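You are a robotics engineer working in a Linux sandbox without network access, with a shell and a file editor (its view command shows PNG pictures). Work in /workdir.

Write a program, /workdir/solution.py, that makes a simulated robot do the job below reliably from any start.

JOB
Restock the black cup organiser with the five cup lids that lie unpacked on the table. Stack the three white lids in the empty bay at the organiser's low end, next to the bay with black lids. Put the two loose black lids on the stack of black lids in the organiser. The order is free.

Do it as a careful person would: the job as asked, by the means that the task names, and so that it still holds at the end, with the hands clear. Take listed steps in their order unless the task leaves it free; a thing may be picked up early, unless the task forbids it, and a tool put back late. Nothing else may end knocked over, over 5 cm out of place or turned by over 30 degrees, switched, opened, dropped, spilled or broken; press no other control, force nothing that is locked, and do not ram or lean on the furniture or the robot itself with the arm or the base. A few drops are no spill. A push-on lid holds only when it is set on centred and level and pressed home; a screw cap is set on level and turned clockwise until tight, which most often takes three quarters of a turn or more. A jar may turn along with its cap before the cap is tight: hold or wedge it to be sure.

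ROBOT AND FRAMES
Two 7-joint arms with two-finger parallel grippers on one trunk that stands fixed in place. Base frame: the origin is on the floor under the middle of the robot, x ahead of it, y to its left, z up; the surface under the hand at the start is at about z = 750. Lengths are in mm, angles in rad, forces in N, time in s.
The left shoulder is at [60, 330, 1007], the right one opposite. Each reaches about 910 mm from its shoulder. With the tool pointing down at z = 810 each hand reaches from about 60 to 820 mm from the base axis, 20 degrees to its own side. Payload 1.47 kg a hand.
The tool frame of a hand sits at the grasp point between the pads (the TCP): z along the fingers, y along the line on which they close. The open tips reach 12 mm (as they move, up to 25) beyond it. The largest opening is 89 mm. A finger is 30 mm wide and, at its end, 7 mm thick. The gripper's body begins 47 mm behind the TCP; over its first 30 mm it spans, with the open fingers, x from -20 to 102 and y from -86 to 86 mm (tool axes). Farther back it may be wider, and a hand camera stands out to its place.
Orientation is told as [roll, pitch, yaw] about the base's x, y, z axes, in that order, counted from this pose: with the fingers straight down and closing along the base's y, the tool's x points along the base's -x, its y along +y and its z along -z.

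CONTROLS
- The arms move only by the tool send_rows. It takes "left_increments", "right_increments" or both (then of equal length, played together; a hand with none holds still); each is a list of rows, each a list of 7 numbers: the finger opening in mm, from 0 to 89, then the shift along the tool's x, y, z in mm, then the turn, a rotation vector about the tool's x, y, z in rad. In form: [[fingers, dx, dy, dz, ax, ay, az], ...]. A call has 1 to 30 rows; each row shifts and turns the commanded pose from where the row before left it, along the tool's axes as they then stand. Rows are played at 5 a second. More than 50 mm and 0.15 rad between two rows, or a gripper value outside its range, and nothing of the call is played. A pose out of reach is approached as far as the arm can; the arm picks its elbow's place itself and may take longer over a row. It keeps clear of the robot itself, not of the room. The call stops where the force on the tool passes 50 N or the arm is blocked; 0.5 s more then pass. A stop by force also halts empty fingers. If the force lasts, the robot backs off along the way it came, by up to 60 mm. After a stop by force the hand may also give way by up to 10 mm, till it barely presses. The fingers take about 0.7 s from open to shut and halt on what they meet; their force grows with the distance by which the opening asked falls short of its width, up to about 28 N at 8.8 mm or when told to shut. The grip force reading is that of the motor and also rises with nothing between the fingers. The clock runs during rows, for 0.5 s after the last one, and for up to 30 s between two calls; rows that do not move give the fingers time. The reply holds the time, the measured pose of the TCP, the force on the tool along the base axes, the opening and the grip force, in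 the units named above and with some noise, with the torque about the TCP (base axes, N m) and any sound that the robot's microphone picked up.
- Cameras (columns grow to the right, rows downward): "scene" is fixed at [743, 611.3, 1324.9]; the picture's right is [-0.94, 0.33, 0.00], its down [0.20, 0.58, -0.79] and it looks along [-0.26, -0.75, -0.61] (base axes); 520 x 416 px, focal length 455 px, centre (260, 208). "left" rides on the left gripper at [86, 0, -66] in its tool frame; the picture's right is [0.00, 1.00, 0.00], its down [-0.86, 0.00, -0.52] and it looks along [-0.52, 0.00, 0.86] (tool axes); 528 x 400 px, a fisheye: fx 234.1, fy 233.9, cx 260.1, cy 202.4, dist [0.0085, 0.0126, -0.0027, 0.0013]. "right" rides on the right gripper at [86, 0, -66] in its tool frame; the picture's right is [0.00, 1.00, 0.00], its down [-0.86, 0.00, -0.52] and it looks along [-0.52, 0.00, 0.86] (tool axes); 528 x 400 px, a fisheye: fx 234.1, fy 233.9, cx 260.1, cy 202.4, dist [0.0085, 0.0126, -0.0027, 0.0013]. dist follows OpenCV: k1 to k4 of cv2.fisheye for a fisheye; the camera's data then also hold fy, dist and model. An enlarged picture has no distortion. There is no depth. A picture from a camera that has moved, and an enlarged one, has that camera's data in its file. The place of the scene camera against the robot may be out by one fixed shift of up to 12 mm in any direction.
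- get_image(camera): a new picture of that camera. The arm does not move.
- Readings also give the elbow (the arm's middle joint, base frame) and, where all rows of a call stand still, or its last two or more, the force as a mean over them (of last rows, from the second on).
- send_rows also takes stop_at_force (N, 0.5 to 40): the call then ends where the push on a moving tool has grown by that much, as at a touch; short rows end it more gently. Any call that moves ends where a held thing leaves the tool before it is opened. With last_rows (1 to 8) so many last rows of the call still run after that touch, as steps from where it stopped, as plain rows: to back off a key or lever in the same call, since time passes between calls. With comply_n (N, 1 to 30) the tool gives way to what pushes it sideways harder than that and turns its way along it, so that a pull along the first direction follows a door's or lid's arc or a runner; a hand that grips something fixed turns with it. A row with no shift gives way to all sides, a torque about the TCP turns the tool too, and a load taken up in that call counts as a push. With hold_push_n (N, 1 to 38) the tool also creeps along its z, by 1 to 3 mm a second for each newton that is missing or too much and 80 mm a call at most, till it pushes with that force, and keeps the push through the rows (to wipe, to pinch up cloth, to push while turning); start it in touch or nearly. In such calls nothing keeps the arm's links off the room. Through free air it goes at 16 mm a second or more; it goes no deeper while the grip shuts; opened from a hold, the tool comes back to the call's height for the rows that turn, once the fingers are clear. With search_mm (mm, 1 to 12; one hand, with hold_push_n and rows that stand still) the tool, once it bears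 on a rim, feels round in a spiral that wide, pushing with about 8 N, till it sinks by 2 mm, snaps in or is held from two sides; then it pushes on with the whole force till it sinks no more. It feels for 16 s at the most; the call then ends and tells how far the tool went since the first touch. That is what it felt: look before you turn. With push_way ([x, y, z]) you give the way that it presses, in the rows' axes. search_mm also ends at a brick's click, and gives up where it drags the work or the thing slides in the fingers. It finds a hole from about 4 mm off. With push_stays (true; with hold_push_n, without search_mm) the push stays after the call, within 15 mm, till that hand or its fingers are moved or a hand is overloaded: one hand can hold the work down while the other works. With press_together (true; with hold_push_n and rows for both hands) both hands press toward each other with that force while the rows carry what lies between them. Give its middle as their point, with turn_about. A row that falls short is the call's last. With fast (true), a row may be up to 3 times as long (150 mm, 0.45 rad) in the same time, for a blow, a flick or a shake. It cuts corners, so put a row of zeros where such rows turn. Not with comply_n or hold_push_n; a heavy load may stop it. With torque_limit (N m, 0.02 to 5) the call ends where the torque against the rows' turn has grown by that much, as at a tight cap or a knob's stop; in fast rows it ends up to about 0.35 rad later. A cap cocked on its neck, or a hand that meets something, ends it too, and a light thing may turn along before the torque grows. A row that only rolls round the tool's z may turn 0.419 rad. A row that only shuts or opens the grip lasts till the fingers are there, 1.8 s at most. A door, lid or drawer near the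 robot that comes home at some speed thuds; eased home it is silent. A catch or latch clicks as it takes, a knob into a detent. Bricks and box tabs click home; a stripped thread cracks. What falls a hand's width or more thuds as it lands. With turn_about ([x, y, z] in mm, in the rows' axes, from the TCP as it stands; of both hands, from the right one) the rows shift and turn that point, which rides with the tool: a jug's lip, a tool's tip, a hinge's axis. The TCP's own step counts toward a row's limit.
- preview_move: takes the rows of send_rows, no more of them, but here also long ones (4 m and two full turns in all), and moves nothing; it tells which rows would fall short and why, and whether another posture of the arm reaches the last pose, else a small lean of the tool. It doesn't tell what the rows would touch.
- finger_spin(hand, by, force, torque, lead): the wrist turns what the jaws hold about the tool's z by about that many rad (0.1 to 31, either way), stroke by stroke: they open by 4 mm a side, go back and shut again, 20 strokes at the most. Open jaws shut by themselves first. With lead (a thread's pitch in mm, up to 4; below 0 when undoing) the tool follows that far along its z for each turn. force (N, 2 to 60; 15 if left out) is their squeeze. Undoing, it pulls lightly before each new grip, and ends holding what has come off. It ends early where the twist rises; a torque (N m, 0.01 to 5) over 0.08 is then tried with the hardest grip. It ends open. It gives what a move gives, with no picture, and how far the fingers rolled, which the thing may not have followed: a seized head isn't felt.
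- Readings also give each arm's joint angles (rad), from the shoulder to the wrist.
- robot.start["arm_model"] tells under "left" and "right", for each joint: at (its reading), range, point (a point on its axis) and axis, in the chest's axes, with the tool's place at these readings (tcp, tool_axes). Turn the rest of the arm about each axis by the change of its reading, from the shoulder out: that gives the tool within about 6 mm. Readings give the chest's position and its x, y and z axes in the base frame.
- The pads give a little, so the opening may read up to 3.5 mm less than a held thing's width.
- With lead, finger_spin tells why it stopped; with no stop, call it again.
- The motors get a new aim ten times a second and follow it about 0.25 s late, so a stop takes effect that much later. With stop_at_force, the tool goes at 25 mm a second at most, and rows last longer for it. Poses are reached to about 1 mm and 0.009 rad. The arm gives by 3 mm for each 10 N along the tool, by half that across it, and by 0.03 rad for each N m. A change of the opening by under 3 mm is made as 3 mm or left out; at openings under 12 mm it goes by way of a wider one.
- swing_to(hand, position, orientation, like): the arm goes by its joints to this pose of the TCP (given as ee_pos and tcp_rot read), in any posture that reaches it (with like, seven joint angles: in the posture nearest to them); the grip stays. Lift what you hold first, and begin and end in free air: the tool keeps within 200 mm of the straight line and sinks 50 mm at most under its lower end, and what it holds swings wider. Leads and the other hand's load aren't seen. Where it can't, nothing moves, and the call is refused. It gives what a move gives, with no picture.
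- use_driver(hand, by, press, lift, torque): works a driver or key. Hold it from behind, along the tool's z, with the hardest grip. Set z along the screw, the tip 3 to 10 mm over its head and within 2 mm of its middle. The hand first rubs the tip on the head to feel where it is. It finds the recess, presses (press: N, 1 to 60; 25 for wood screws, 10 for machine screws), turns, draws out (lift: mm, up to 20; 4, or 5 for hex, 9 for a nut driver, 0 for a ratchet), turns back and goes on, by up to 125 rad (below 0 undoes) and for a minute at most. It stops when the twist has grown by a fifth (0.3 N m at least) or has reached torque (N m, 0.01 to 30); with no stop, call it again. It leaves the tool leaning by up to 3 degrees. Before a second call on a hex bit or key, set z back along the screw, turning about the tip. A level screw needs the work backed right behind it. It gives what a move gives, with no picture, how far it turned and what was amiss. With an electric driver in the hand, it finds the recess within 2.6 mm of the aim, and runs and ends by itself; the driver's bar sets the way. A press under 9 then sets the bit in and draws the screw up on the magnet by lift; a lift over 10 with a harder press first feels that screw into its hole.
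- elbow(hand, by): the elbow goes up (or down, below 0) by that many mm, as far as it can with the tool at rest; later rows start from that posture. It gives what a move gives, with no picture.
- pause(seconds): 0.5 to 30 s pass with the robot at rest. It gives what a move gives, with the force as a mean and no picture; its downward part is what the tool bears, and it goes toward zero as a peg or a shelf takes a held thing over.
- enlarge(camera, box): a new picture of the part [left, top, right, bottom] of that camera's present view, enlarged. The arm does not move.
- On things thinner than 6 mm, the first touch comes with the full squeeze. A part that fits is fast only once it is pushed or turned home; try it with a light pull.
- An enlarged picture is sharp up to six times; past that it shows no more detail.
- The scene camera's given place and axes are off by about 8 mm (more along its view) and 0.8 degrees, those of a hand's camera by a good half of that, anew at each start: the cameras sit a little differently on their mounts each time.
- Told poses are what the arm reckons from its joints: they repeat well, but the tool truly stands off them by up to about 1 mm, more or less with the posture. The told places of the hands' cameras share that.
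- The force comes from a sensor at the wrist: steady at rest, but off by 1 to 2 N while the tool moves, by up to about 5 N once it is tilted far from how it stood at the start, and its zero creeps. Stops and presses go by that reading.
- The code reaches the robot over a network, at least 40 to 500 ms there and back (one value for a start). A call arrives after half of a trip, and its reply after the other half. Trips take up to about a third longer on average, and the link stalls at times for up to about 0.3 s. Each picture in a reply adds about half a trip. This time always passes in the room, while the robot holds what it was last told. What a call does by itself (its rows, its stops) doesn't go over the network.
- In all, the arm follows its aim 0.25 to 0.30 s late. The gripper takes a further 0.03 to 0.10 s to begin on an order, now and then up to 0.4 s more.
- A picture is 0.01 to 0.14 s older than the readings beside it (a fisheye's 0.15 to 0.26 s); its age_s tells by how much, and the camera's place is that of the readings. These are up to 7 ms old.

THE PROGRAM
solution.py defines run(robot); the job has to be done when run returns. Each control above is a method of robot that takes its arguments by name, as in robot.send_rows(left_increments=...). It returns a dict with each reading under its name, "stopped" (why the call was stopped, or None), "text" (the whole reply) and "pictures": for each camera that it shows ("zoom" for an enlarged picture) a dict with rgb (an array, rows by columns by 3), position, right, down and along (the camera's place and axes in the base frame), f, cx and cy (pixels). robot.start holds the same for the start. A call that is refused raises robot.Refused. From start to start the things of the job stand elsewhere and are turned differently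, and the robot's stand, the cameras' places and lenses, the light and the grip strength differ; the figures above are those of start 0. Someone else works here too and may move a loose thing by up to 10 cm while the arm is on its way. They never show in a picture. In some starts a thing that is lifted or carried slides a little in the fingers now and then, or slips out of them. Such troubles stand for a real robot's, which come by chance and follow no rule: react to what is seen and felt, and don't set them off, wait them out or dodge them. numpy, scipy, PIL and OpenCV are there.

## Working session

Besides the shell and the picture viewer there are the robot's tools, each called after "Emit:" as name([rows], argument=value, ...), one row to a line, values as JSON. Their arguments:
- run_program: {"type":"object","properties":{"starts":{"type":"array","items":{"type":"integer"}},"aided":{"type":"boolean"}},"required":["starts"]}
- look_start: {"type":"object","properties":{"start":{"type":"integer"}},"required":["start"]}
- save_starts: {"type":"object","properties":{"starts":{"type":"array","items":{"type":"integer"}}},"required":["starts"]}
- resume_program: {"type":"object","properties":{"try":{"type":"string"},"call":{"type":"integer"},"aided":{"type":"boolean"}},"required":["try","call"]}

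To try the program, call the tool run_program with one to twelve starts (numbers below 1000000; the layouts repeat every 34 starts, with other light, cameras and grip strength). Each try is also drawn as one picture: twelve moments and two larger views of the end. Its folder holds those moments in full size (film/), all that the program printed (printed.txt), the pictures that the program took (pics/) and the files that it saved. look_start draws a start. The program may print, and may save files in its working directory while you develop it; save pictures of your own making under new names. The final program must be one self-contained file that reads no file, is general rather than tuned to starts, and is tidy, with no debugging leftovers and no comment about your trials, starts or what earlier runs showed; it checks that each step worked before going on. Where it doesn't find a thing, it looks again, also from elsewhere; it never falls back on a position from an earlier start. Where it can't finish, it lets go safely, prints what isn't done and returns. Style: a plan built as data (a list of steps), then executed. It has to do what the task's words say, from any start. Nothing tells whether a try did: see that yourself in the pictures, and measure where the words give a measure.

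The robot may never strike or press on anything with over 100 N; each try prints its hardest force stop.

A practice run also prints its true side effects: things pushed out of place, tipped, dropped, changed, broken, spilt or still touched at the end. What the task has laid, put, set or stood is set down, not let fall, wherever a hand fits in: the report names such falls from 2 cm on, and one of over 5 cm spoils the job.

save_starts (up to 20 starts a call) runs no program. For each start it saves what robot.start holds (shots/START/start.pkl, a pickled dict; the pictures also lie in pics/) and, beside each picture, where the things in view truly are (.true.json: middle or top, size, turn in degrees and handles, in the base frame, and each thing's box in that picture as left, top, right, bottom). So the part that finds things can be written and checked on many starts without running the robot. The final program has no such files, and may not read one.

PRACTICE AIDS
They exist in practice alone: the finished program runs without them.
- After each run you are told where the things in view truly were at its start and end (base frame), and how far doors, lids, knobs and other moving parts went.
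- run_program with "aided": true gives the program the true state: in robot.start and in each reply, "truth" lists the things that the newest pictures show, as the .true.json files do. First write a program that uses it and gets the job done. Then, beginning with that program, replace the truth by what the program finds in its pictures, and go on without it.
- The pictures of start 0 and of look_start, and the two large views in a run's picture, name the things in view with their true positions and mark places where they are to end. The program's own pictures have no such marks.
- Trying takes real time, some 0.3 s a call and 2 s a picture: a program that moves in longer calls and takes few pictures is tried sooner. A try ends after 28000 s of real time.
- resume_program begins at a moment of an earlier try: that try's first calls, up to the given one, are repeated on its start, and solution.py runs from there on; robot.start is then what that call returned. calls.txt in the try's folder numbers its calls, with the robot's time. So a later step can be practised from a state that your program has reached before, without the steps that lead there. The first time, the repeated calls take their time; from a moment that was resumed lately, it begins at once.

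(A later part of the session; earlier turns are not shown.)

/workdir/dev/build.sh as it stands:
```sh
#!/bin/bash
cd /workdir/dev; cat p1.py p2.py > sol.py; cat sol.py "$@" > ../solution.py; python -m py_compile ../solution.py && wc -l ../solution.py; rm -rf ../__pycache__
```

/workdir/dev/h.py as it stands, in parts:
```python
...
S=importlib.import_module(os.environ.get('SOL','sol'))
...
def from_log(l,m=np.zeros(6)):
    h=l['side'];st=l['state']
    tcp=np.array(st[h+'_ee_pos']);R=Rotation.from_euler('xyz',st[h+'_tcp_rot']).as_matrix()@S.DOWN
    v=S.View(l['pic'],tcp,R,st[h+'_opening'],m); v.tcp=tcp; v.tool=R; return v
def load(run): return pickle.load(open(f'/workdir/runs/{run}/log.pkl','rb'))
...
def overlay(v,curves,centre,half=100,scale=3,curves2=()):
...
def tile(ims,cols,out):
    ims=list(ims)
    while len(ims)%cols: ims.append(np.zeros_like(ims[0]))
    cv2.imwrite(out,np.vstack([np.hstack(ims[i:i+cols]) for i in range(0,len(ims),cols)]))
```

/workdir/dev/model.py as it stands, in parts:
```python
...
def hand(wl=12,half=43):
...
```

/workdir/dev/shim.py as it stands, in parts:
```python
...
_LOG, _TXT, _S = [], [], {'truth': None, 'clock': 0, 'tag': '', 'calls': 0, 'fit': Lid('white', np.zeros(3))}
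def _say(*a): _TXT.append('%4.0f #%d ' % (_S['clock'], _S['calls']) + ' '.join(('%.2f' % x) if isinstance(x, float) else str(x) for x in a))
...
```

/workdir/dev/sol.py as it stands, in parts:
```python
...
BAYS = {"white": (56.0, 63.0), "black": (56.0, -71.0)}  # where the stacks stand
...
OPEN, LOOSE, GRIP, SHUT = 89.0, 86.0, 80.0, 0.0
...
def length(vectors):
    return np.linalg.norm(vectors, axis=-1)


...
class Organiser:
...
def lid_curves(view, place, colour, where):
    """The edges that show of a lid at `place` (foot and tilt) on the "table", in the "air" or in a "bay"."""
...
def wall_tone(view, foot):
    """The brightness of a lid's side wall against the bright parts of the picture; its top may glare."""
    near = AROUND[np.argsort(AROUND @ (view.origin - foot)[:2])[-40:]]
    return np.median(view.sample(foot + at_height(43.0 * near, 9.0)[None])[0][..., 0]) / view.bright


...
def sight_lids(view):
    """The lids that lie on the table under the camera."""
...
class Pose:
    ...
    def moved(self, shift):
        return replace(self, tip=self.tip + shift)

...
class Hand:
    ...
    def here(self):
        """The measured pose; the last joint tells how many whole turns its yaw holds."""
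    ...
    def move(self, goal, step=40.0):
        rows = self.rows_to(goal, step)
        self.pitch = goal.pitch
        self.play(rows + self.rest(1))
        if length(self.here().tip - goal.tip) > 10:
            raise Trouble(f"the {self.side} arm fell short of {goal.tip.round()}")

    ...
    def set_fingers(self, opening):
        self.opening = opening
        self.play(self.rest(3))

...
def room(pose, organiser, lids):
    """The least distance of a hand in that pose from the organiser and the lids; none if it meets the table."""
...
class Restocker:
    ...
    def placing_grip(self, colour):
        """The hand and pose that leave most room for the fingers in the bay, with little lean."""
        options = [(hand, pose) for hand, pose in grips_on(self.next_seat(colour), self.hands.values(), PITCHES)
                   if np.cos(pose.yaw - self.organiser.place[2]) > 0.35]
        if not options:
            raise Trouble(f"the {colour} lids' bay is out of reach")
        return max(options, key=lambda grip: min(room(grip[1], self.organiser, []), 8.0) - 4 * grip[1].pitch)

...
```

```bash
cd /workdir/runs; cat 025_start26/log.txt | cut -c1-190
```

```text
   6 #2    swing left [-0.3 -0.1 -0.1  2.  -0.   1.2 -2.5]
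  12 #4    swing right [-0.3 -0.1 -0.1  2.  -0.   1.2 -2.5]
  42 #22 cal right [-0.2 -0.2 -0.3 -1.6 -0.5  4.4] org [690.4   8.   -0.1] [('w', [441, 29, 750], 0.89), ('w', [520, -90, 747], 0.93), ('b', [582, -244, 751], 0.67), ('b', [254, -361, 753], 
  80 #41 cal left [-0.5 -0.4 -0.4  4.7  1.1  3.4] org [688.    7.1   0.1] [('w', [437, 30, 746], 0.9), ('w', [566, 224, 751], 0.97), ('w', [517, -90, 750], 0.94), ('b', [769, 239, 750], 0.99
  96 #48 inspect i19 white org [688.1   8.    0.1] True n 0 empty
  96 #48 pick left white [566.5 224.2 750. ] yaw 0.59 pitch 0.14 room 80.75
 103 #52   centre i20 step [ 0.4 -0.9] err [-2.1 -0.8] 0.73
 116 #60    fingers 80.00 82.90 6.60 tip [567.3 223.1 761. ] closeup 0.73 [  0.5   0.8 -11.2]
 120 #63   load i22 [-2.1  0.3 -8.4] true [  0.9   1.5 -10.8] tilt 0 fit [1.5 0.7] 0.59 lean [-0.1 -0.1] 82.90 6.40
 123 #64   lower left [745.   71.  762.4] yaw 0.59 pitch 0.14 room 4.09
 134 #69    stop left [743.7, 70.0, 777.5] [0.0, -0.1, 0.3] touch 
 160 #83   touch 752.6 seen 753.2 true 752.50 tilt [0.  1.5] 0.94 pitch 0.14
 160 #83 inspect i24 white org [688.1   8.1   0.1] True n 1 [744.5  71.8 753. ] [0. 0.] 0.88 err [-2.5  0.8  0.5] tilt 0
 160 #83 pick left white [437.3  29.8 750. ] yaw 0.58 pitch 0.14 room 204.70
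 166 #87   centre i25 step [ 0.5 -0.5] err [-2.2  0.2] 0.80
 177 #93    fingers 80.00 82.90 7.30 tip [437.5  29.1 761.2] closeup 0.76 [  1.8  -0.  -11.6]
 181 #96   load i27 [-1.6  0.5 -9.4] true [  1.7   1.3 -11.5] tilt 0 fit [1.2 0.8] 0.55 lean [-0.2  0.2] 82.40 7.10
 184 #97   lower left [745.3  71.5 768.9] yaw 0.59 pitch 0.14 room 7.62
 191 #100    stop left [744.4, 70.4, 784.5] [0.0, 0.3, 0.5] touch 
 217 #114   touch 758.9 seen 758.8 true 758.50 tilt [-0.3  0.9] 0.93 pitch 0.14
 217 #114 inspect i29 white org [688.    8.    0.1] True n 2 [744.8  71.8 759. ] [0. 0.] 0.92 err [-2.2  0.8  0.5] tilt 0
 217 #114 pick left white [517.3 -90.1 750. ] yaw 0.66 pitch 0.11 room 123.68
 223 #118   centre i30 step [0.3 0.5] err [-2.4  0.3] 0.74
 232 #123    fingers 80.00 82.90 6.70 tip [516.8 -90.3 760.4] closeup 0.84 [  3.6   1.1 -10.8]
 236 #126   load i32 [-1.4  0.4 -8.6] true [  1.8   0.6 -10.5] tilt 0 fit [1.7 0.4] 0.53 lean [0.1 0.1] 82.90 6.80
 239 #127   lower left [745.5  71.6 774.4] yaw 0.64 pitch 0.11 room 7.39
 248 #131    stop left [744.6, 71.1, 790.5] [-0.1, 0.0, 0.6] touch 
 274 #145   touch 764.8 seen 765.6 true 765.50 tilt [0.2 1.2] 0.96 pitch 0.11
 274 #145 inspect i34 white org [687.8   8.3   0.1] True n 3 [745.5  72.6 765. ] [0. 0.] 0.92 err [-2.5  0.6 -0.5] tilt 1
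 301 #157   touch 783.4 seen 781.8 true 782.50 tilt [0.7 2.8] 0.68 pitch 0.21
 301 #157 inspect i36 black org [689.9   7.5   0.1] True n 6 [747.1 -62.8 783. ] [0. 0.] 0.55 err [1.1 0.2 0.5] tilt 0
 301 #157 pick right black [ 582.  -243.9  750. ] yaw -0.89 pitch 0.32 room 62.80
 307 #161   centre i37 step [-0.4 -0.1] err [-0.4  0.1] 0.66
 320 #169    fingers 78.25 81.20 9.40 tip [ 581.8 -243.4  763.1] closeup 0.77 [  0.   -0.5 -13. ]
 325 #172   load i39 [  0.4  -0.8 -13.3] true [  0.2  -0.3 -13.2] tilt 0 fit [0.6 1. ] 0.62 lean [-0.1  0.1] 81.20 8.70
 328 #173   lower right [746.9 -62.3 801.8] yaw -0.88 pitch 0.32 room 2.35
 336 #177    stop right [743.9, -59.0, 816.9] [-0.2, -0.2, -0.8] touch 
 361 #191   touch 789.7 seen 788.6 true 789.50 tilt [1.  1.5] 0.72 pitch 0.32
 361 #191 inspect i41 black org [690.2   7.9   0. ] True n 7 [748.7 -62.9 789. ] [ 0. -0.] 0.66 err [ 1.7  0.1 -0.5] tilt 0
 361 #191 pick left black [769.2 239.1 750. ] yaw 0.82 pitch 0.00 room 15.32
 374 #197   centre i42 step [1.1 0.9] err [-1.7 -0.1] 0.99
 388 #205    fingers 80.00 82.40 5.90 tip [769.8 240.6 760.2] closeup 0.93 [ -0.   -0.7 -11.4]
 395 #208   lower left [490.2   7.8 760.3] yaw 0.82 pitch 0.00 room 136.13
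 402 #211    stop left [490.2, 7.8, 775.1] [-0.6, -0.3, 1.0] touch 
 406 #213 pick right black [490.2   7.8 750. ] yaw -5.28 pitch 0.11 room 132.71
 423 #219   centre i44 step [1.8 1.2] err [ 0.  -0.1] 0.91
 426 #221 TROUBLE in pick the black lid has moved
 446 #232   touch 789.5 seen 787.4 true 789.50 tilt [-1.6 -0.5] 0.88 pitch 0.11
 446 #232 inspect i47 black org [690.3   7.8   0. ] True n 7 [748.3 -62.8 789. ] [ 0. -0.] 0.81 err [ 1.3  0.2 -0.5] tilt 1
 446 #232 pick right black [491.9   8.8 750. ] yaw -5.28 pitch 0.11 room 131.16
 452 #236 TROUBLE in centre_over the black lid is not where it was
 452 #236 pick right black [444.6  44.7 750. ] yaw -5.18 pitch 0.11 room 172.67
 457 #240   centre i49 step [-0.2  0.3] err [ 0.4 -0. ] 0.83
 466 #245    fingers 80.00 83.20 8.40 tip [444.6  45.5 760.1] closeup 0.82 [-0.2 -0.7 -9.5]
 470 #248   load i51 [  0.5   0.9 -11. ] true [ -0.2   0.4 -10.8] tilt 1 fit [ 0.6 -1.4] 0.67 lean [ 0.4 -0. ] 83.20 8.30
 473 #249   lower right [748.  -63.2 805.6] yaw -5.48 pitch 0.11 room 2.98
 484 #255    stop right [746.9, -64.2, 819.9] [-0.3, -0.2, 0.6] touch 
 508 #269   touch 795.6 seen 793.5 true 795.50 tilt [-1.2 -1.2] 0.88 pitch 0.11
 508 #269 inspect i53 black org [690.1   7.8   0. ] True n 8 [748.6 -62.9 795. ] [-0. -0.] 0.83 err [ 0.6  0.1 -0.5] tilt 0
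 542 #283   touch 764.5 seen 765.3 true 765.50 tilt [-1.2  0.6] 0.89 pitch 0.14
 542 #283 inspect i55 white org [687.8   7.9   0.1] True n 3 [745.7  72.3 765. ] [-0. -0.] 0.86 err [-2.3  0.3 -0.5] tilt 1
 547 #285 end; real 989.54 jmax [1.1 1.2 1.4 2.5 0.5 1.4 2.9]
```

View /workdir/runs/025_start26/film.png

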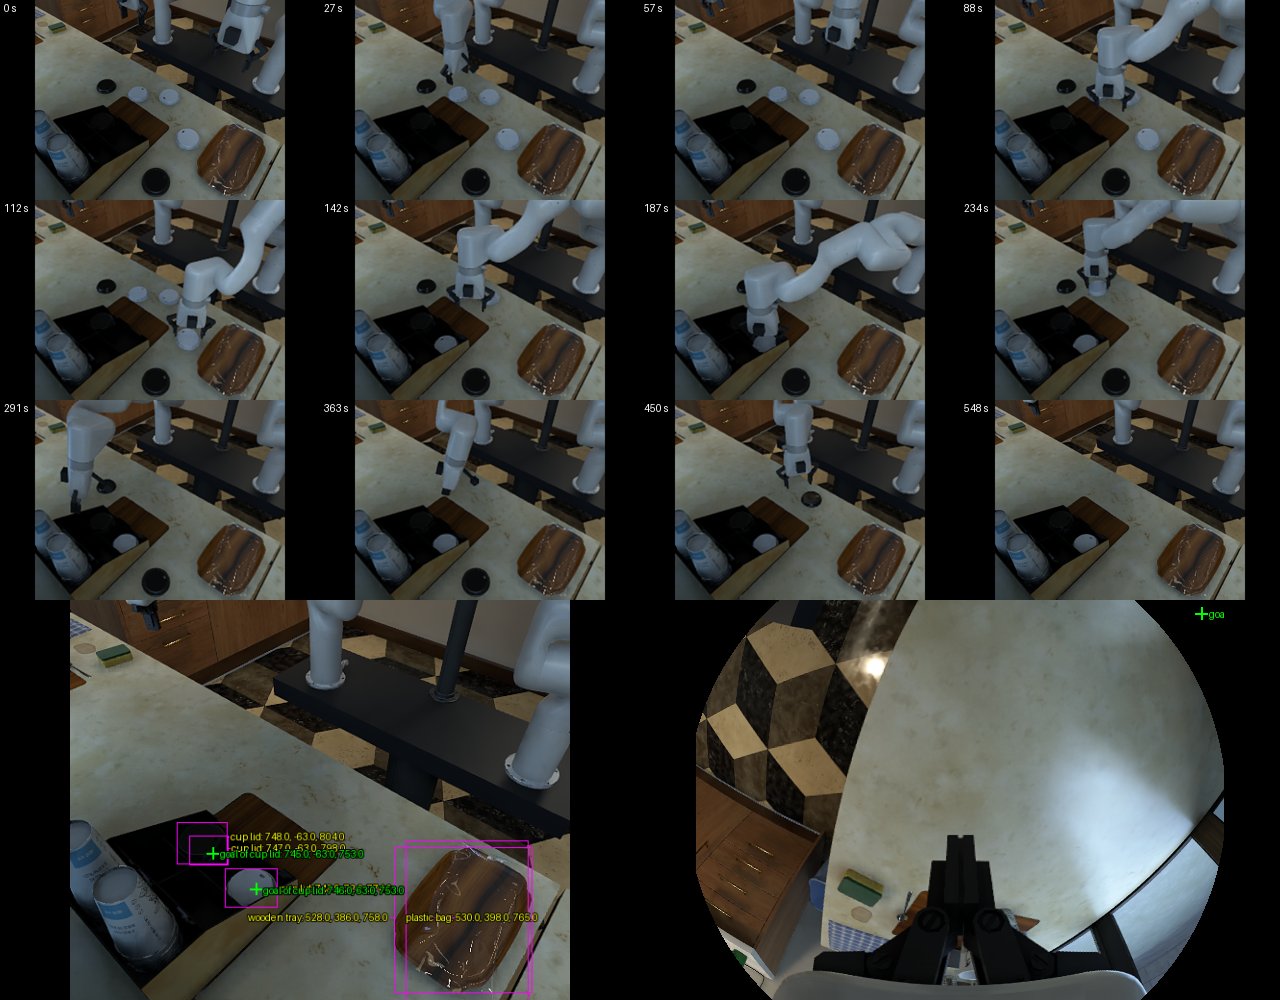

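```bash
cd /workdir/runs; for r in 025_start26 025_start27 025_start30 025_start31; do echo == $r; grep -E "cal left|survey|TROUBLE|end;|swing" $r/log.txt | cut -c1-330; done; cd ../dev; python - <<'E'
from h import *
import pickle
class R: pass
r=R(); r.start=pickle.load(open('../shots/0/start.pkl','rb'))
for bx in (646,696,746):
  for by in (13,63,113):
    out=[]
    for y in (55,58,60,63):
        S.BAYS['white']=(56.0,float(y))
        j=S.Restocker(r); j.organiser=S.Organiser([bx-56,by-55,0])
        h,p=j.placing_grip('white'); out.append('%s %.1f (%.2f %.2f)'%(h.side[0],S.room(p,j.organiser,[]),p.yaw,p.pitch))
    print(bx,by,out)
E
```

```text
== 025_start26
   6 #2    swing left [-0.3 -0.1 -0.1  2.  -0.   1.2 -2.5]
  12 #4    swing right [-0.3 -0.1 -0.1  2.  -0.   1.2 -2.5]
  80 #41 cal left [-0.5 -0.4 -0.4  4.7  1.1  3.4] org [688.    7.1   0.1] [('w', [437, 30, 746], 0.9), ('w', [566, 224, 751], 0.97), ('w', [517, -90, 750], 0.94), ('b', [769, 239, 750], 0.99), ('b', [582, -244, 751], 0.67), ('b', [254, -361, 753], 0.62)]
 426 #221 TROUBLE in pick the black lid has moved
 452 #236 TROUBLE in centre_over the black lid is not where it was
 547 #285 end; real 989.54 jmax [1.1 1.2 1.4 2.5 0.5 1.4 2.9]
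== 025_start27
   5 #2    swing left [-0.4 -0.1 -0.   2.  -0.   1.2 -2.5]
  77 #41 cal left [-0.1 -0.1 -0.1 -2.2  2.3  2.5] org [689.7   6.4  -0. ] [('w', [481, -86, 751], 0.9), ('w', [519, 49, 745], 0.87), ('w', [589, 164, 750], 0.97), ('b', [749, 283, 749], 0.99), ('b', [598, -282, 751], 0.76)]
 512 #266 end; real 895.20 jmax [0.9 1.2 1.  2.5 0.6 1.5 2.9]
== 025_start30
   6 #2    swing left [-0.4 -0.1  0.   2.   0.   1.2 -2.5]
  11 #4    swing right [-0.4 -0.1 -0.   2.  -0.   1.2 -2.5]
  68 #41 cal left [-0.4 -0.  -0.  -7.9 -0.   5.1] org [690.3   7.1  -0.1] [('w', [521, -91, 750], 0.98), ('w', [554, 33, 747], 0.9), ('w', [588, 212, 750], 0.97), ('b', [592, -244, 750], 0.54), ('b', [785, 309, 750], 0.98)]
 325 #196    swing right [-0.3 -0.1 -0.1  2.  -0.   1.2 -2.5]
 444 #268 end; real 810.16 jmax [1.1 1.2 1.3 2.4 0.7 1.4 2.7]
== 025_start31
   6 #2    swing left [-0.4 -0.1 -0.1  2.  -0.   1.2 -2.5]
  13 #5    swing right [-0.4 -0.  -0.   2.  -0.   1.2 -2.5]
  52 #25    swing right [-0.2 -0.1 -0.2  2.  -0.   1.2 -2.5]
  81 #43 cal left [ 0.1  0.1  0.1 -2.9  2.5  5.4] org [690.5 -43.    0. ] [('w', [414, 5, 746], 0.85), ('w', [455, -146, 750], 0.92), ('w', [556, 131, 751], 0.94), ('b', [755, 187, 749], 0.97), ('b', [277, -52, 745], 0.49), ('b', [695, -267, 747], 0.98)]
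 233 #125 TROUBLE in stack the left arm was stopped: stopped in row 7 (left hand): the held thing left the tool; the commanded pose is now the measured one
 260 #141 survey True 1 [('w', [620, 21, 753], 1.0), ('b', [755, 187, 749], 0.96), ('b', [277, -52, 745], 0.49), ('b', [695, -267, 747], 0.98)]
 551 #293 end; real 993.12 jmax [2.  1.3 1.5 2.5 0.7 1.5 3. ]
646 13 ['l 3.0 (0.55 0.00)', 'l 4.2 (0.56 0.04)', 'l 4.5 (0.56 0.07)', 'l 5.5 (0.61 0.11)']
646 63 ['l 2.7 (0.47 0.00)', 'l 4.2 (0.58 0.04)', 'l 4.7 (0.58 0.07)', 'l 5.2 (0.58 0.14)']
646 113 ['l 2.8 (0.55 0.00)', 'l 4.2 (0.55 0.04)', 'l 4.5 (0.60 0.07)', 'l 5.2 (0.61 0.11)']
696 13 ['l 2.7 (0.54 0.00)', 'l 4.0 (0.54 0.04)', 'l 4.7 (0.59 0.07)', 'l 5.2 (0.60 0.14)']
696 63 ['l 2.9 (0.55 0.00)', 'l 4.2 (0.56 0.04)', 'l 4.4 (0.56 0.07)', 'l 5.4 (0.61 0.11)']
696 113 ['l 2.7 (0.57 0.00)', 'l 4.3 (0.58 0.04)', 'l 4.8 (0.58 0.07)', 'l 5.3 (0.58 0.14)']
746 13 ['l 2.4 (0.22 0.28)', 'l 3.3 (0.27 0.35)', 'l 3.4 (0.32 0.35)', 'l 4.8 (0.48 0.25)']
746 63 ['l 2.9 (0.18 0.35)', 'l 3.3 (0.48 0.11)', 'l 4.6 (0.54 0.11)', 'l 5.2 (0.59 0.14)']
746 113 ['l 2.6 (0.59 0.04)', 'l 4.2 (0.55 0.04)', 'l 4.7 (0.60 0.07)', 'l 5.1 (0.60 0.11)']
```

```bash
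cd /workdir/dev; python - <<'E'
from h import *
ims=[]
for run in ('025_start26','025_start27','025_start30','025_start31'):
    L=load(run)
    T=np.array([t['centre'] for l in L for t in l['truth'] if t['name']=='cup lid'])
    for i,l in enumerate(L):
        if l['tag'] not in('calibrate','survey','centre_over'): continue
        v=from_log(l,l['mount'])
        for lid in S.sight_lids(v):
            d=S.length(T[:,:2]-lid.foot[:2]).min()
            if d>25 or (lid.colour=='black' and lid.match<0.7):
                print(run,i,l['tag'],lid.colour,lid.foot,'%.2f'%lid.match,'d %.0f'%d,'tone %.2f'%S.wall_tone(v,lid.foot),'off %.0f'%S.length((lid.foot-v.origin)[:2]))
                if d>25 or lid.match<0.6: ims.append(overlay(v,S.lid_curves(v,np.r_[lid.foot,0,0],lid.colour,'table'),lid.foot,70,2))
tile(ims,5,'m1.png')
E
```

```text
025_start26 1 calibrate black [ 249.4 -358.1  754.6] 0.62 d 352 tone 0.10 off 244
025_start26 7 calibrate black [ 584.8 -245.6  755.6] 0.69 d 3 tone 0.14 off 102
025_start26 8 calibrate black [ 585.2 -245.8  755.5] 0.65 d 4 tone 0.12 off 188
025_start26 17 calibrate black [ 307.8 -102.8  756.1] 0.48 d 187 tone 0.18 off 216
025_start26 37 centre_over black [ 581.6 -243.9  750. ] 0.66 d 0 tone 0.12 off 104
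025_start27 0 calibrate black [775.9 -35.1 738.5] 0.65 d 40 tone 0.20 off 267
025_start27 42 centre_over black [749.4 283.4 750.1] 0.69 d 2 tone 0.10 off 82
025_start27 44 centre_over black [490.5   7.2 750.5] 0.69 d 1 tone 0.15 off 93
025_start30 0 calibrate black [778.6 -33.5 732.6] 0.74 d 43 tone 0.13 off 271
025_start30 4 calibrate black [ 591.9 -241.5  749.6] 0.69 d 3 tone 0.12 off 173
025_start30 17 calibrate black [ 592.9 -253.8  753.7] 0.53 d 10 tone 0.11 off 267
025_start30 42 centre_over black [784.4 309.6 749.7] 0.64 d 1 tone 0.11 off 89
025_start31 0 calibrate black [777.2 -92.1 737.4] 0.71 d 37 tone 0.14 off 230
025_start31 8 calibrate black [277.1 -50.9 745.4] 0.47 d 148 tone 0.17 off 233
025_start31 17 calibrate black [ 272.9 -132.   741.1] 0.53 d 183 tone 0.13 off 226
025_start31 47 centre_over black [755.1 187.6 749.8] 0.59 d 0 tone 0.14 off 82
025_start31 49 centre_over black [491.3  -1.8 749.6] 0.65 d 0 tone 0.16 off 89
```

View /workdir/dev/m1.png

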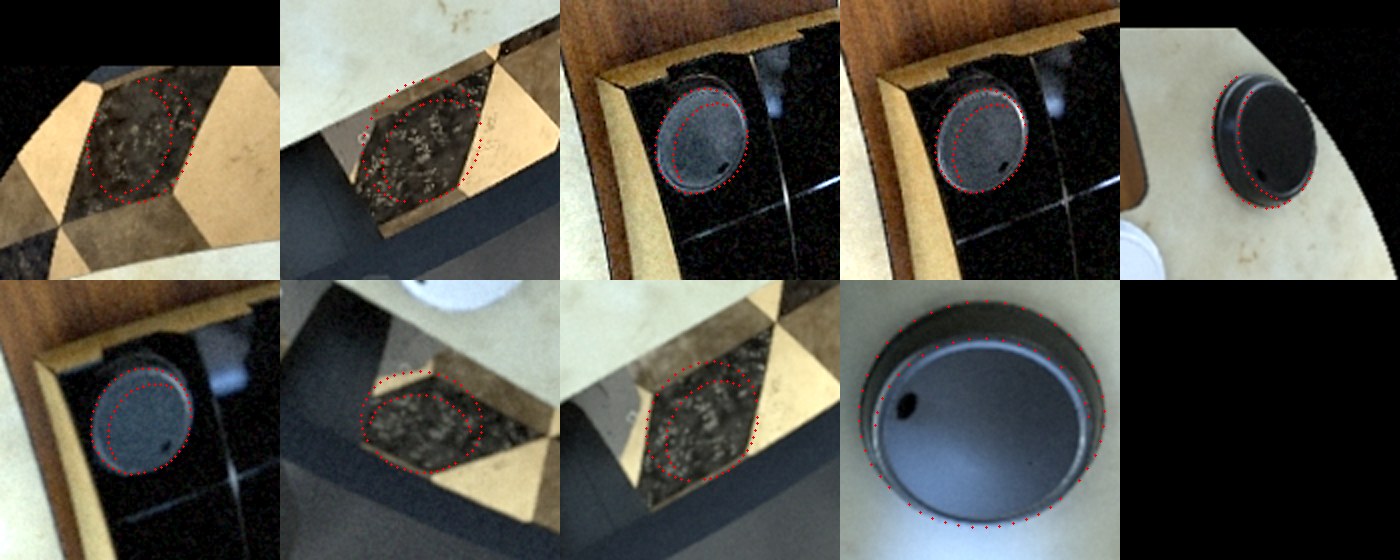

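```bash
cd /workdir/dev; cat > x4.py <<'E'

_lower = Restocker.lower
_INJ = {0: {'white': {0: (0, -22), 1: (0, -12)}, 'black': {0: (-10, 0)}},
        1: {'white': {1: (0, -22), 2: (3, 6)}, 'black': {1: (-5, 4)}},
        2: {'white': {0: (0, 10), 2: (-3, -16)}, 'black': {0: (-20, 0)}},
        3: {'white': {1: (3, -7), 2: (0, -26)}, 'black': {1: (-14, 0)}}}
def _inj(job, hand, pose, early):
    c = hand.load.colour
    n = job.counts[c] - job.stock[c]
    T = _INJ[_S.setdefault('k', int(hand.robot.start['left_ee_pos'][0] * 10) % 4)][c]
    if early == 8.0 and n in T:
        d = T.pop(n); _say('INJECT', c, n, d)
        hand.move(hand.here().moved([*d, 0])); hand.set_fingers(LOOSE); hand.load = None
        hand.move(hand.here().moved([0, 0, 30])); return
    _lower(job, hand, pose, early)
Restocker.lower = _inj
E
./build.sh shim.py x4.py; python - <<'E'
import pickle
for s in range(34):
    d=pickle.load(open(f'/workdir/shots/{s}/start.pkl','rb')); print((s,int(d['left_ee_pos'][0]*10)%4),end=' ')
E
```

```text
1126 ../solution.py
(0, 2) (1, 1) (2, 1) (3, 0) (4, 3) (5, 2) (6, 3) (7, 3) (8, 2) (9, 0) (10, 1) (11, 1) (12, 0) (13, 1) (14, 2) (15, 2) (16, 1) (17, 0) (18, 0) (19, 2) (20, 1) (21, 3) (22, 0) (23, 2) (24, 3) (25, 2) (26, 2) (27, 0) (28, 3) (29, 0) (30, 3) (31, 0) (32, 2) (33, 3) 
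```

Emit:
run_program(starts=[9,10,14,33], aided=true)

```text
start 9: the program ran to its end; ended at 1221 s after 697 calls; force stops 0; side effects: bag lid white was dropped, not set down; picture: runs/026_start9/film.png
truly, at the start (base frame, mm): cup lid middle [486.0, 141.0, 758.0], turned -115.0 degrees; front left organiser bay top [646.0, 13.0, 753.0], turned -90.0 degrees; cup lid middle [399.0, -15.0, 758.0], turned -8.0 degrees; cup lid middle [328.0, -198.0, 758.0], turned 147.0 degrees; cup lid middle [591.0, -260.0, 758.0], turned 156.0 degrees; cup lid middle [651.0, 156.0, 758.0], turned 167.0 degrees; cup lid middle [646.0, -113.0, 785.0], turned 30.0 degrees; cup lid middle [646.0, -113.0, 791.0], turned 120.0 degrees; plastic bag middle [430.0, 348.0, 765.0]; wooden tray middle [428.0, 336.0, 758.0], turned -90.0 degrees; paper cup middle [826.0, -113.0, 923.0], turned 112.0 degrees; paper cup middle [826.0, -8.0, 907.0], turned 67.0 degrees; paper cup middle [826.0, -113.0, 907.0], turned 157.0 degrees
truly, at the end (base frame, mm): cup lid middle [645.0, 6.0, 767.0], turned -123.0 degrees; front left organiser bay top [645.0, 12.0, 753.0], turned -90.0 degrees; cup lid middle [645.0, 6.0, 773.0], turned 147.0 degrees; cup lid middle [649.0, -112.0, 798.0], turned 151.0 degrees; front right organiser bay top [646.0, -114.0, 753.0], turned -90.0 degrees; cup lid middle [649.0, -112.0, 804.0], turned 152.0 degrees; cup lid middle [648.0, -113.0, 761.0], turned 30.0 degrees; cup lid middle [648.0, -113.0, 767.0], turned 120.0 degrees; cup lid middle [648.0, -113.0, 773.0], turned -150.0 degrees; cup lid middle [648.0, -113.0, 779.0], turned -60.0 degrees; cup lid middle [648.0, -113.0, 785.0], turned 30.0 degrees; cup lid middle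 [648.0, -112.0, 791.0], turned 120.0 degrees; plastic bag middle [430.0, 348.0, 765.0]; wooden tray middle [428.0, 336.0, 758.0], turned -90.0 degrees
measure the left camera: the organiser was not where it had been
stack the white lids: the white lid has moved
stack the white lids: the white lid is not where it was
stack the white lids: the white stack doesn't grow
stack the white lids: the left arm was stopped: stopped in row 3 (left hand): the held thing left the tool; the commanded pose is now the measured one
All five lids are stacked.

start 10: the program ran to its end; ended at 1065 s after 717 calls; force stops 0; side effects: none; picture: runs/026_start10/film.png
truly, at the start (base frame, mm): cup lid middle [442.0, 187.0, 758.0], turned 48.0 degrees; front left organiser bay top [646.0, 63.0, 753.0], turned -90.0 degrees; cup lid middle [420.0, 50.0, 758.0], turned -90.0 degrees; cup lid middle [401.0, -83.0, 758.0], turned -85.0 degrees; cup lid middle [573.0, -226.0, 758.0], turned 118.0 degrees; front right organiser bay top [645.0, -63.0, 753.0], turned -90.0 degrees; cup lid middle [650.0, 342.0, 758.0], turned 178.0 degrees; cup lid middle [646.0, -63.0, 785.0], turned 30.0 degrees; cup lid middle [646.0, -63.0, 791.0], turned 120.0 degrees; plastic bag middle [430.0, 398.0, 765.0]; wooden tray middle [428.0, 386.0, 758.0], turned -90.0 degrees; paper cup middle [826.0, -63.0, 923.0], turned 112.0 degrees; paper cup middle [826.0, -63.0, 907.0], turned 157.0 degrees; paper cup middle [826.0, -63.0, 892.0], turned -158.0 degrees; paper cup middle [826.0, 42.0, 907.0], turned 67.0 degrees; cup organiser middle [735.0, 8.0, 818.0], turned -90.0 degrees
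truly, at the end (base frame, mm): cup lid middle [648.0, 71.0, 767.0], turned 44.0 degrees; front left organiser bay top [646.0, 63.0, 753.0], turned -90.0 degrees; cup lid middle [647.0, 70.0, 773.0], turned -91.0 degrees; cup lid middle [646.0, -65.0, 797.0], turned 120.0 degrees; front right organiser bay top [645.0, -63.0, 753.0], turned -90.0 degrees; cup lid middle [646.0, -65.0, 803.0], turned 165.0 degrees; cup lid middle [646.0, -65.0, 761.0], turned 30.0 degrees; cup lid middle [646.0, -65.0, 767.0], turned 120.0 degrees; cup lid middle [646.0, -65.0, 773.0], turned -150.0 degrees; cup lid middle [646.0, -65.0, 779.0], turned -60.0 degrees; cup lid middle [646.0, -65.0, 785.0], turned 30.0 degrees; cup lid middle [646.0, -65.0, 791.0], turned 120.0 degrees; plastic bag middle [430.0, 398.0, 765.0]; wooden tray middle [428.0, 386.0, 758.0], turned -90.0 degrees
measure the left camera: the organiser was not found
stack the white lids: the fingers closed on nothing
stack the white lids: the fingers closed on nothing
stack the white lids: the white stack had to be moved off the wall
stack the white lids: the white lid has moved
stack the white lids: the white lid is not where it was
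All five lids are stacked.

start 14: the program ran to its end; ended at 4911 s after 2635 calls; force stops 0; side effects: none; picture: runs/026_start14/film.png
truly, at the start (base frame, mm): cup lid middle [589.0, 157.0, 758.0], turned 61.0 degrees; front left organiser bay top [746.0, 113.0, 753.0], turned -90.0 degrees; cup lid middle [429.0, 116.0, 758.0], turned 58.0 degrees; cup lid middle [486.0, -58.0, 758.0], turned -165.0 degrees; cup lid middle [547.0, -203.0, 758.0], turned 9.0 degrees; cup lid middle [746.0, 264.0, 758.0], turned 108.0 degrees; cup lid middle [746.0, -13.0, 785.0], turned 30.0 degrees; cup lid middle [746.0, -13.0, 791.0], turned 120.0 degrees; plastic bag middle [530.0, 448.0, 765.0]; wooden tray middle [528.0, 436.0, 758.0], turned -90.0 degrees
truly, at the end (base frame, mm): front left organiser bay top [746.0, 113.0, 753.0], turned -90.0 degrees; cup lid middle [746.0, 121.0, 767.0], turned 62.0 degrees; cup lid middle [746.0, 121.0, 773.0], turned -163.0 degrees; cup lid middle [748.0, -13.0, 797.0], turned 33.0 degrees; front right organiser bay top [745.0, -13.0, 753.0], turned -90.0 degrees; cup lid middle [748.0, -13.0, 803.0], turned 105.0 degrees; cup lid middle [748.0, -13.0, 761.0], turned 30.0 degrees; cup lid middle [748.0, -13.0, 767.0], turned 120.0 degrees; cup lid middle [748.0, -13.0, 773.0], turned -150.0 degrees; cup lid middle [748.0, -13.0, 779.0], turned -60.0 degrees; cup lid middle [748.0, -13.0, 785.0], turned 30.0 degrees; cup lid middle [748.0, -13.0, 791.0], turned 120.0 degrees; plastic bag middle [530.0, 448.0, 765.0]; wooden tray middle [528.0, 436.0, 758.0], turned -90.0 degrees; sponge middle [435.0, -870.0, 766.0]
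stack the white lids: the white lid has moved
stack the white lids: the white lid is not where it was
stack the white lids: the fingers closed on nothing
stack the white lids: the fingers closed on nothing
stack the white lids: the white stack doesn't grow
stack the white lids: the white stack doesn't grow
stack the white lids: the white stack doesn't grow
stack the white lids: the fingers closed on nothing
stack the white lids: the white stack doesn't grow
stack the white lids: the white stack doesn't grow
stack the white lids: the white stack doesn't grow
stack the white lids: the white stack doesn't grow
stack the white lids: the fingers closed on nothing
stack the white lids: the fingers closed on nothing
stack the white lids: the white stack doesn't grow
stack the white lids: the white stack had to be moved off the wall
All five lids are stacked.

start 33: the program ran to its end; ended at 1066 s after 714 calls; force stops 0; side effects: bag lid white was dropped, not set down; picture: runs/026_start33/film.png
truly, at the start (base frame, mm): cup lid middle [540.0, 199.0, 758.0], turned 179.0 degrees; front left organiser bay top [696.0, 63.0, 753.0], turned -90.0 degrees; cup lid middle [489.0, 42.0, 758.0], turned -58.0 degrees; cup lid middle [361.0, -100.0, 758.0], turned 8.0 degrees; cup lid middle [512.0, -293.0, 758.0], turned -105.0 degrees; cup lid middle [723.0, 234.0, 758.0], turned 100.0 degrees; cup lid middle [696.0, -63.0, 785.0], turned 30.0 degrees; cup lid middle [696.0, -63.0, 791.0], turned 120.0 degrees; plastic bag middle [480.0, 398.0, 765.0]; wooden tray middle [478.0, 386.0, 758.0], turned -90.0 degrees
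truly, at the end (base frame, mm): cup lid middle [702.0, 76.0, 767.0], turned 164.0 degrees; front left organiser bay top [696.0, 63.0, 753.0], turned -90.0 degrees; cup lid middle [701.0, 76.0, 773.0], turned 7.0 degrees; cup lid middle [698.0, -63.0, 797.0], turned -105.0 degrees; front right organiser bay top [696.0, -63.0, 753.0], turned -90.0 degrees; cup lid middle [698.0, -63.0, 804.0], turned 68.0 degrees; cup lid middle [698.0, -63.0, 761.0], turned 30.0 degrees; cup lid middle [698.0, -63.0, 767.0], turned 120.0 degrees; cup lid middle [698.0, -63.0, 773.0], turned -150.0 degrees; cup lid middle [698.0, -63.0, 779.0], turned -60.0 degrees; cup lid middle [698.0, -63.0, 785.0], turned 30.0 degrees; cup lid middle [698.0, -63.0, 791.0], turned 120.0 degrees; plastic bag middle [480.0, 398.0, 765.0]; wooden tray middle [478.0, 386.0, 758.0], turned -90.0 degrees
stack the white lids: the left arm was stopped: stopped in row 4 (left hand): the held thing left the tool; the commanded pose is now the measured one
stack the white lids: the left arm was stopped: stopped in row 4 (left hand): the held thing left the tool; the commanded pose is now the measured one
stack the white lids: the fingers closed on nothing
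stack the white lids: the lid met something on its way down
stack the black lids: the right arm was stopped: stopped in row 7 (right hand): the held thing left the tool; the commanded pose is now the measured one
stack the black lids: the left arm was stopped: stopped in row 6 (left hand): the held thing left the tool; the commanded pose is now the measured one
stack the black lids: the right arm was stopped: stopped in row 4 (right hand): the held thing left the tool; the commanded pose is now the measured one
All five lids are stacked.
```

```bash
cd /workdir/runs; for r in 026_start9 026_start10; do echo == $r; grep -vE "centre i|load i|  lower|stop .* touch|swing" $r/log.txt | awk '/white org.*True n 3/{print; exit} {print}' | grep -v "pick \|fingers 80.00 8[23]" | cut -c1-150 | head -48; done
```

```text
== 026_start9
  36 #22 cal right [-0.3  0.1 -0.1 -4.3 -0.4 -2.8] org [591.3 -41.8   0.2] [('w', [399, -16, 748], 0.87), ('w', [328, -197, 751], 0.93), ('w', [484, 1
  83 #47 TROUBLE in calibrate the organiser was not where it had been
 109 #65 cal left [-0.1  0.2 -0.4  1.  -2.5  9.9] org [589.  -41.9   0.1] [('w', [399, -15, 750], 0.95), ('w', [485, 141, 746], 0.87), ('b', [650, 156
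 124 #72 inspect i30 white org [589.1 -41.6  -0.1] True n 0 empty
 136 #81 TROUBLE in centre_over the white lid is not where it was
 145 #87 survey True 2 [('w', [403, 53, 748], 0.94), ('w', [484, 141, 750], 0.98), ('b', [649, 156, 750], 0.93), ('w', [328, -197, 751], 0.93), ('b', 
 167 #102 INJECT white 0 (0, -22)
 190 #117   touch 753.6 seen 752.6 true 752.50 tilt [-0.7  0.9] 0.97 pitch 0.11
 190 #117 inspect i40 white org [589.3 -41.4  -0. ] True n 1 [644.8   0.1 753. ] [-0.  0.] 0.98 err [-1.2  1.1  0.5] tilt 0
 215 #131 INJECT white 1 (0, -12)
 238 #146   touch 767.6 seen 770.2 true 761.50 tilt [ 3.9 -1.8] 0.52 pitch 0.11
 238 #146 inspect i45 white org [590.2 -42.5   0. ] False n 1 [644.8   0.1 753. ] [-0.  0.] 0.98 err [-1.2  1.1  0.5] tilt 0
 250 #157   wall i49 [ 44.   43.  762.7] [25.7 -0.8] 0.42 err [-8.2  1.2  9.3] 0
 271 #163   swept
 271 #163 rescue white True
 282 #172 inspect i51 white org [590.3 -42.5   0.1] False n 1 [644.8   0.1 753. ] [-0.  0.] 0.98 err [-1.2  1.1  0.5] tilt 0
 298 #183   wall i55 [ 42.8  44.  764.5] [26.9 -0.6] 0.41 err [-9.   2.4 11.1] 0
 319 #189   swept
 319 #189 rescue white True
 331 #198 inspect i57 white org [590.2 -42.7   0.1] False n 1 [644.8   0.1 753. ] [-0.  0.] 0.98 err [-1.2  1.1  0.5] tilt 0
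 346 #209   wall i61 [ 43.6  43.  763.2] [26.5 -0.1] 0.42 err [-8.5  1.4  9.8] 0
 368 #215   swept
 368 #215 rescue white True
 389 #228   touch 767.3 seen 769.4 true 761.50 tilt [3.8 0.5] 0.47 pitch 0.04
 389 #228 inspect i63 white org [590.2 -42.4   0.1] False n 1 [644.8   0.1 753. ] [-0.  0.] 0.98 err [-1.2  1.1  0.5] tilt 0
 401 #239   wall i67 [ 43.9  43.9 763.2] [25.2 -0.6] 0.43 err [-8.4  2.1  9.9] 0
 422 #245   swept
 422 #245 rescue white True
 434 #254 inspect i69 white org [589.9 -42.4   0.1] False n 1 [644.8   0.1 753. ] [-0.  0.] 0.98 err [-1.2  1.1  0.5] tilt 0
 448 #265   wall i73 [ 43.6  43.8 763.7] [27.  -2.1] 0.41 err [-8.5  1.9 10.3] 0
 470 #271   swept
 470 #271 rescue white True
 482 #280 inspect i75 white org [590.3 -42.6   0.1] False n 1 [644.8   0.1 753. ] [-0.  0.] 0.98 err [-1.2  1.1  0.5] tilt 0
 496 #291   wall i79 [ 42.9  43.6 764.7] [27.4 -0. ] 0.39 err [-11.    8.9   2.2] 11
 516 #297   touch 764.8 seen 761.9 true 761.50 tilt [ 3.6 -9.5] 0.96 pitch 0.04 [-2.6  6.1]
 516 #297 rescue white True
 516 #297 TROUBLE in stack the white stack doesn't grow
 534 #309   touch 764.9 seen 761.5 true 761.50 tilt [  3.1 -10.1] 0.97 pitch 0.04
 534 #309 inspect i81 white org [590.1 -42.6   0.1] False n 1 [644.8   0.1 753. ] [-0.  0.] 0.98 err [ 1.8 -3.9  0.5] tilt 0
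 547 #320   wall i85 [ 41.8  48.2 765.4] [24.6  1.3] 0.41 err [-9.6  7.6  3.1] 11
 568 #325   grasp stray left yaw 0.08 pitch 0.25 room 3.39
 574 #328    fingers 79.16 79.10 0.70 tip [637.    5.6 776.9] closeup 0.19 [-42.3  40.7  14.8]
 575 #329    fingers 76.16 77.50 3.40 tip [637.5   5.8 777.3] closeup 0.19 [-42.8  40.5  14.4]
 576 #330    stop left [639.1, 5.6, 822.8] [-0.5, 0.3, -0.3] 3 (left hand): the held thing left the tool; the commanded p 
 576 #330 TROUBLE in grasp the left arm was stopped: stopped in row 3 (left hand): the held thing left the tool; the commanded pose is now the measure
 604 #345   touch 764.9 seen 761.6 true 761.50 tilt [ 3.8 -9.9] 0.98 pitch 0.04
 604 #345 inspect i87 white org [590.2 -42.6   0.1] False n 1 [644.8   0.1 753. ] [-0.  0.] 0.98 err [ 1.8 -4.9  0.5] tilt 0
 616 #356   wall i91 [ 41.8  49.8 764.7] [24.8  0.6] 0.40 err [-9.7  8.1  2.4] 11
== 026_start10
  32 #22 cal right [ 0.1 -0.4 -0.   5.4 -2.4 -2. ] org [590.8   7.4  -0.2] [('w', [401, -83, 747], 0.88), ('w', [421, 50, 749], 0.93), ('b', [573, -22
  56 #35 TROUBLE in calibrate the organiser was not found
  77 #53 cal left [-0.6  0.  -0.3  2.9  6.9 -4.4] org [590.4   7.5  -0.2] [('w', [402, -83, 749], 0.9), ('w', [421, 49, 749], 0.88), ('w', [443, 186, 
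  90 #60 inspect i25 white org [590.    7.9  -0.2] True n 0 empty
 137 #95   touch 753.2 seen 752.4 true 752.50 tilt [-0.5 -0.2] 0.98 pitch 0.14
 137 #95 inspect i30 white org [590.2   7.9  -0.1] True n 1 [646.6  70.3 753. ] [-0. -0.] 0.99 err [-0.4 -0.7  0.5] tilt 0
 156 #111 INJECT white 1 (0, -22)
 167 #122 inspect i35 white org [590.1   8.   -0.1] False n 1 [646.6  70.3 753. ] [-0. -0.] 0.99 err [-0.4 -0.7  0.5] tilt 0
 178 #133   wall i39 [ 41.   48.1 778.4] [ 9.1 -8.5] 0.36 err [-13.3   7.6  13.7] 14
 198 #139   touch 764.3 seen 763.9 true 764.50 tilt [ -0.9 -13.7] 0.88 pitch 0.14 [-0.5 21.7]
 198 #139 rescue white True
 205 #146 inspect i41 white org [590.2   8.3  -0.1] False n 1 [646.6  70.3 753. ] [-0. -0.] 0.99 err [  0.6   2.3 -10.5] tilt 14
 216 #157   wall i45 [ 43.6  57.  776.5] [ 0.7 -9.2] 0.46 err [-12.1  -4.8  12.9] 14
 236 #162   grasp stray right yaw -0.30 pitch 0.11 room 8.72
 243 #167    fingers 80.00 80.00 0.00 tip [633.6  63.4 786.9] closeup 0.22 [-41.7  38.1  -2.5]
 245 #168    fingers 77.00 76.80 0.00 tip [633.6  63.4 786.9] closeup 0.22 [-41.7  38.1  -2.5]
 245 #168 TROUBLE in grasp the fingers closed on nothing
 261 #179 inspect i47 white org [590.1   8.2  -0.1] False n 1 [646.6  70.3 753. ] [-0. -0.] 0.99 err [  0.6   2.3 -10.5] tilt 14
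 272 #190   wall i51 [ 44.1  58.1 778.5] [ 0.5 -8.3] 0.46 err [-11.7  -3.9  14.9] 14
 286 #194   grasp stray left yaw 0.32 pitch 0.00 room 9.16
 292 #198    fingers 80.00 79.50 0.00 tip [634.3  63.8 788.2] closeup 0.20 [-40.   39.2  -4.5]
 293 #199    fingers 77.00 76.80 0.00 tip [634.3  63.8 788.2] closeup 0.20 [-39.9  39.2  -4.5]
 293 #199 TROUBLE in grasp the fingers closed on nothing
 304 #209 inspect i53 white org [590.2   7.9  -0.1] False n 1 [646.6  70.3 753. ] [-0. -0.] 0.99 err [  0.6   2.3 -10.5] tilt 14
 315 #220   wall i57 [ 44.6  57.2 776.2] [ -1.1 -10.4] 0.41 err [-11.4  -4.9  12.5] 14
 336 #226   swept
 336 #226 rescue white True
 345 #235 inspect i59 white org [590.3   7.9  -0.1] False n 1 [646.6  70.3 753. ] [-0. -0.] 0.99 err [  0.6   2.3 -10.5] tilt 14
 355 #246   wall i63 [ 44.   57.3 776. ] [ 0.5 -9.3] 0.44 err [-11.7  -4.7  12.3] 14
 375 #252   swept
 375 #252 rescue white True
 385 #261 inspect i65 white org [590.2   8.2  -0.1] False n 1 [646.6  70.3 753. ] [-0. -0.] 0.99 err [  0.6   2.3 -10.5] tilt 14
 395 #272   wall i69 [ 44.2  57.2 775.6] [ 0.7 -9.2] 0.44 err [-11.5  -4.9  12. ] 14
 415 #278   swept
 415 #278 rescue white True
 425 #287 inspect i71 white org [590.5   7.7  -0.1] False n 1 [646.6  70.3 753. ] [-0. -0.] 0.99 err [  0.6   2.3 -10.5] tilt 14
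 435 #298   wall i75 [ 44.9  58.2 777.1] [ -1.8 -11.6] 0.42 err [-11.1  -4.1  13.4] 14
 456 #304   swept
 456 #304 rescue white True
 465 #313 inspect i77 white org [590.3   8.2  -0.1] False n 1 [646.6  70.3 753. ] [-0. -0.] 0.99 err [  0.6   2.3 -10.5] tilt 14
 476 #324   wall i81 [ 44.1  58.1 776.3] [  0.4 -10.8] 0.38 err [-11.8  -4.1  12.6] 14
 497 #329   grasp stray right yaw -0.50 pitch 0.11 room 9.87
 518 #342 rescue white True
 541 #356   touch 753.6 seen 752.9 true 752.50 tilt [-0.2 -0. ] 0.97 pitch 0.14
 552 #362   touch 753.5 seen 753.0 true 752.50 tilt [-0. -0.] 0.97 pitch 0.14 [ -0.6 -12.6]
 552 #362 TROUBLE in inspect the white stack had to be moved off the wall
 568 #374   touch 753.4 seen 751.6 true 752.50 tilt [-1.  -0.6] 0.99 pitch 0.18
 568 #374 inspect i85 white org [589.9   7.6  -0.3] True n 1 [646.6  71.3 753. ] [-0.  0.] 0.98 err [ 0.6 -0.7  0.5] tilt 0
```

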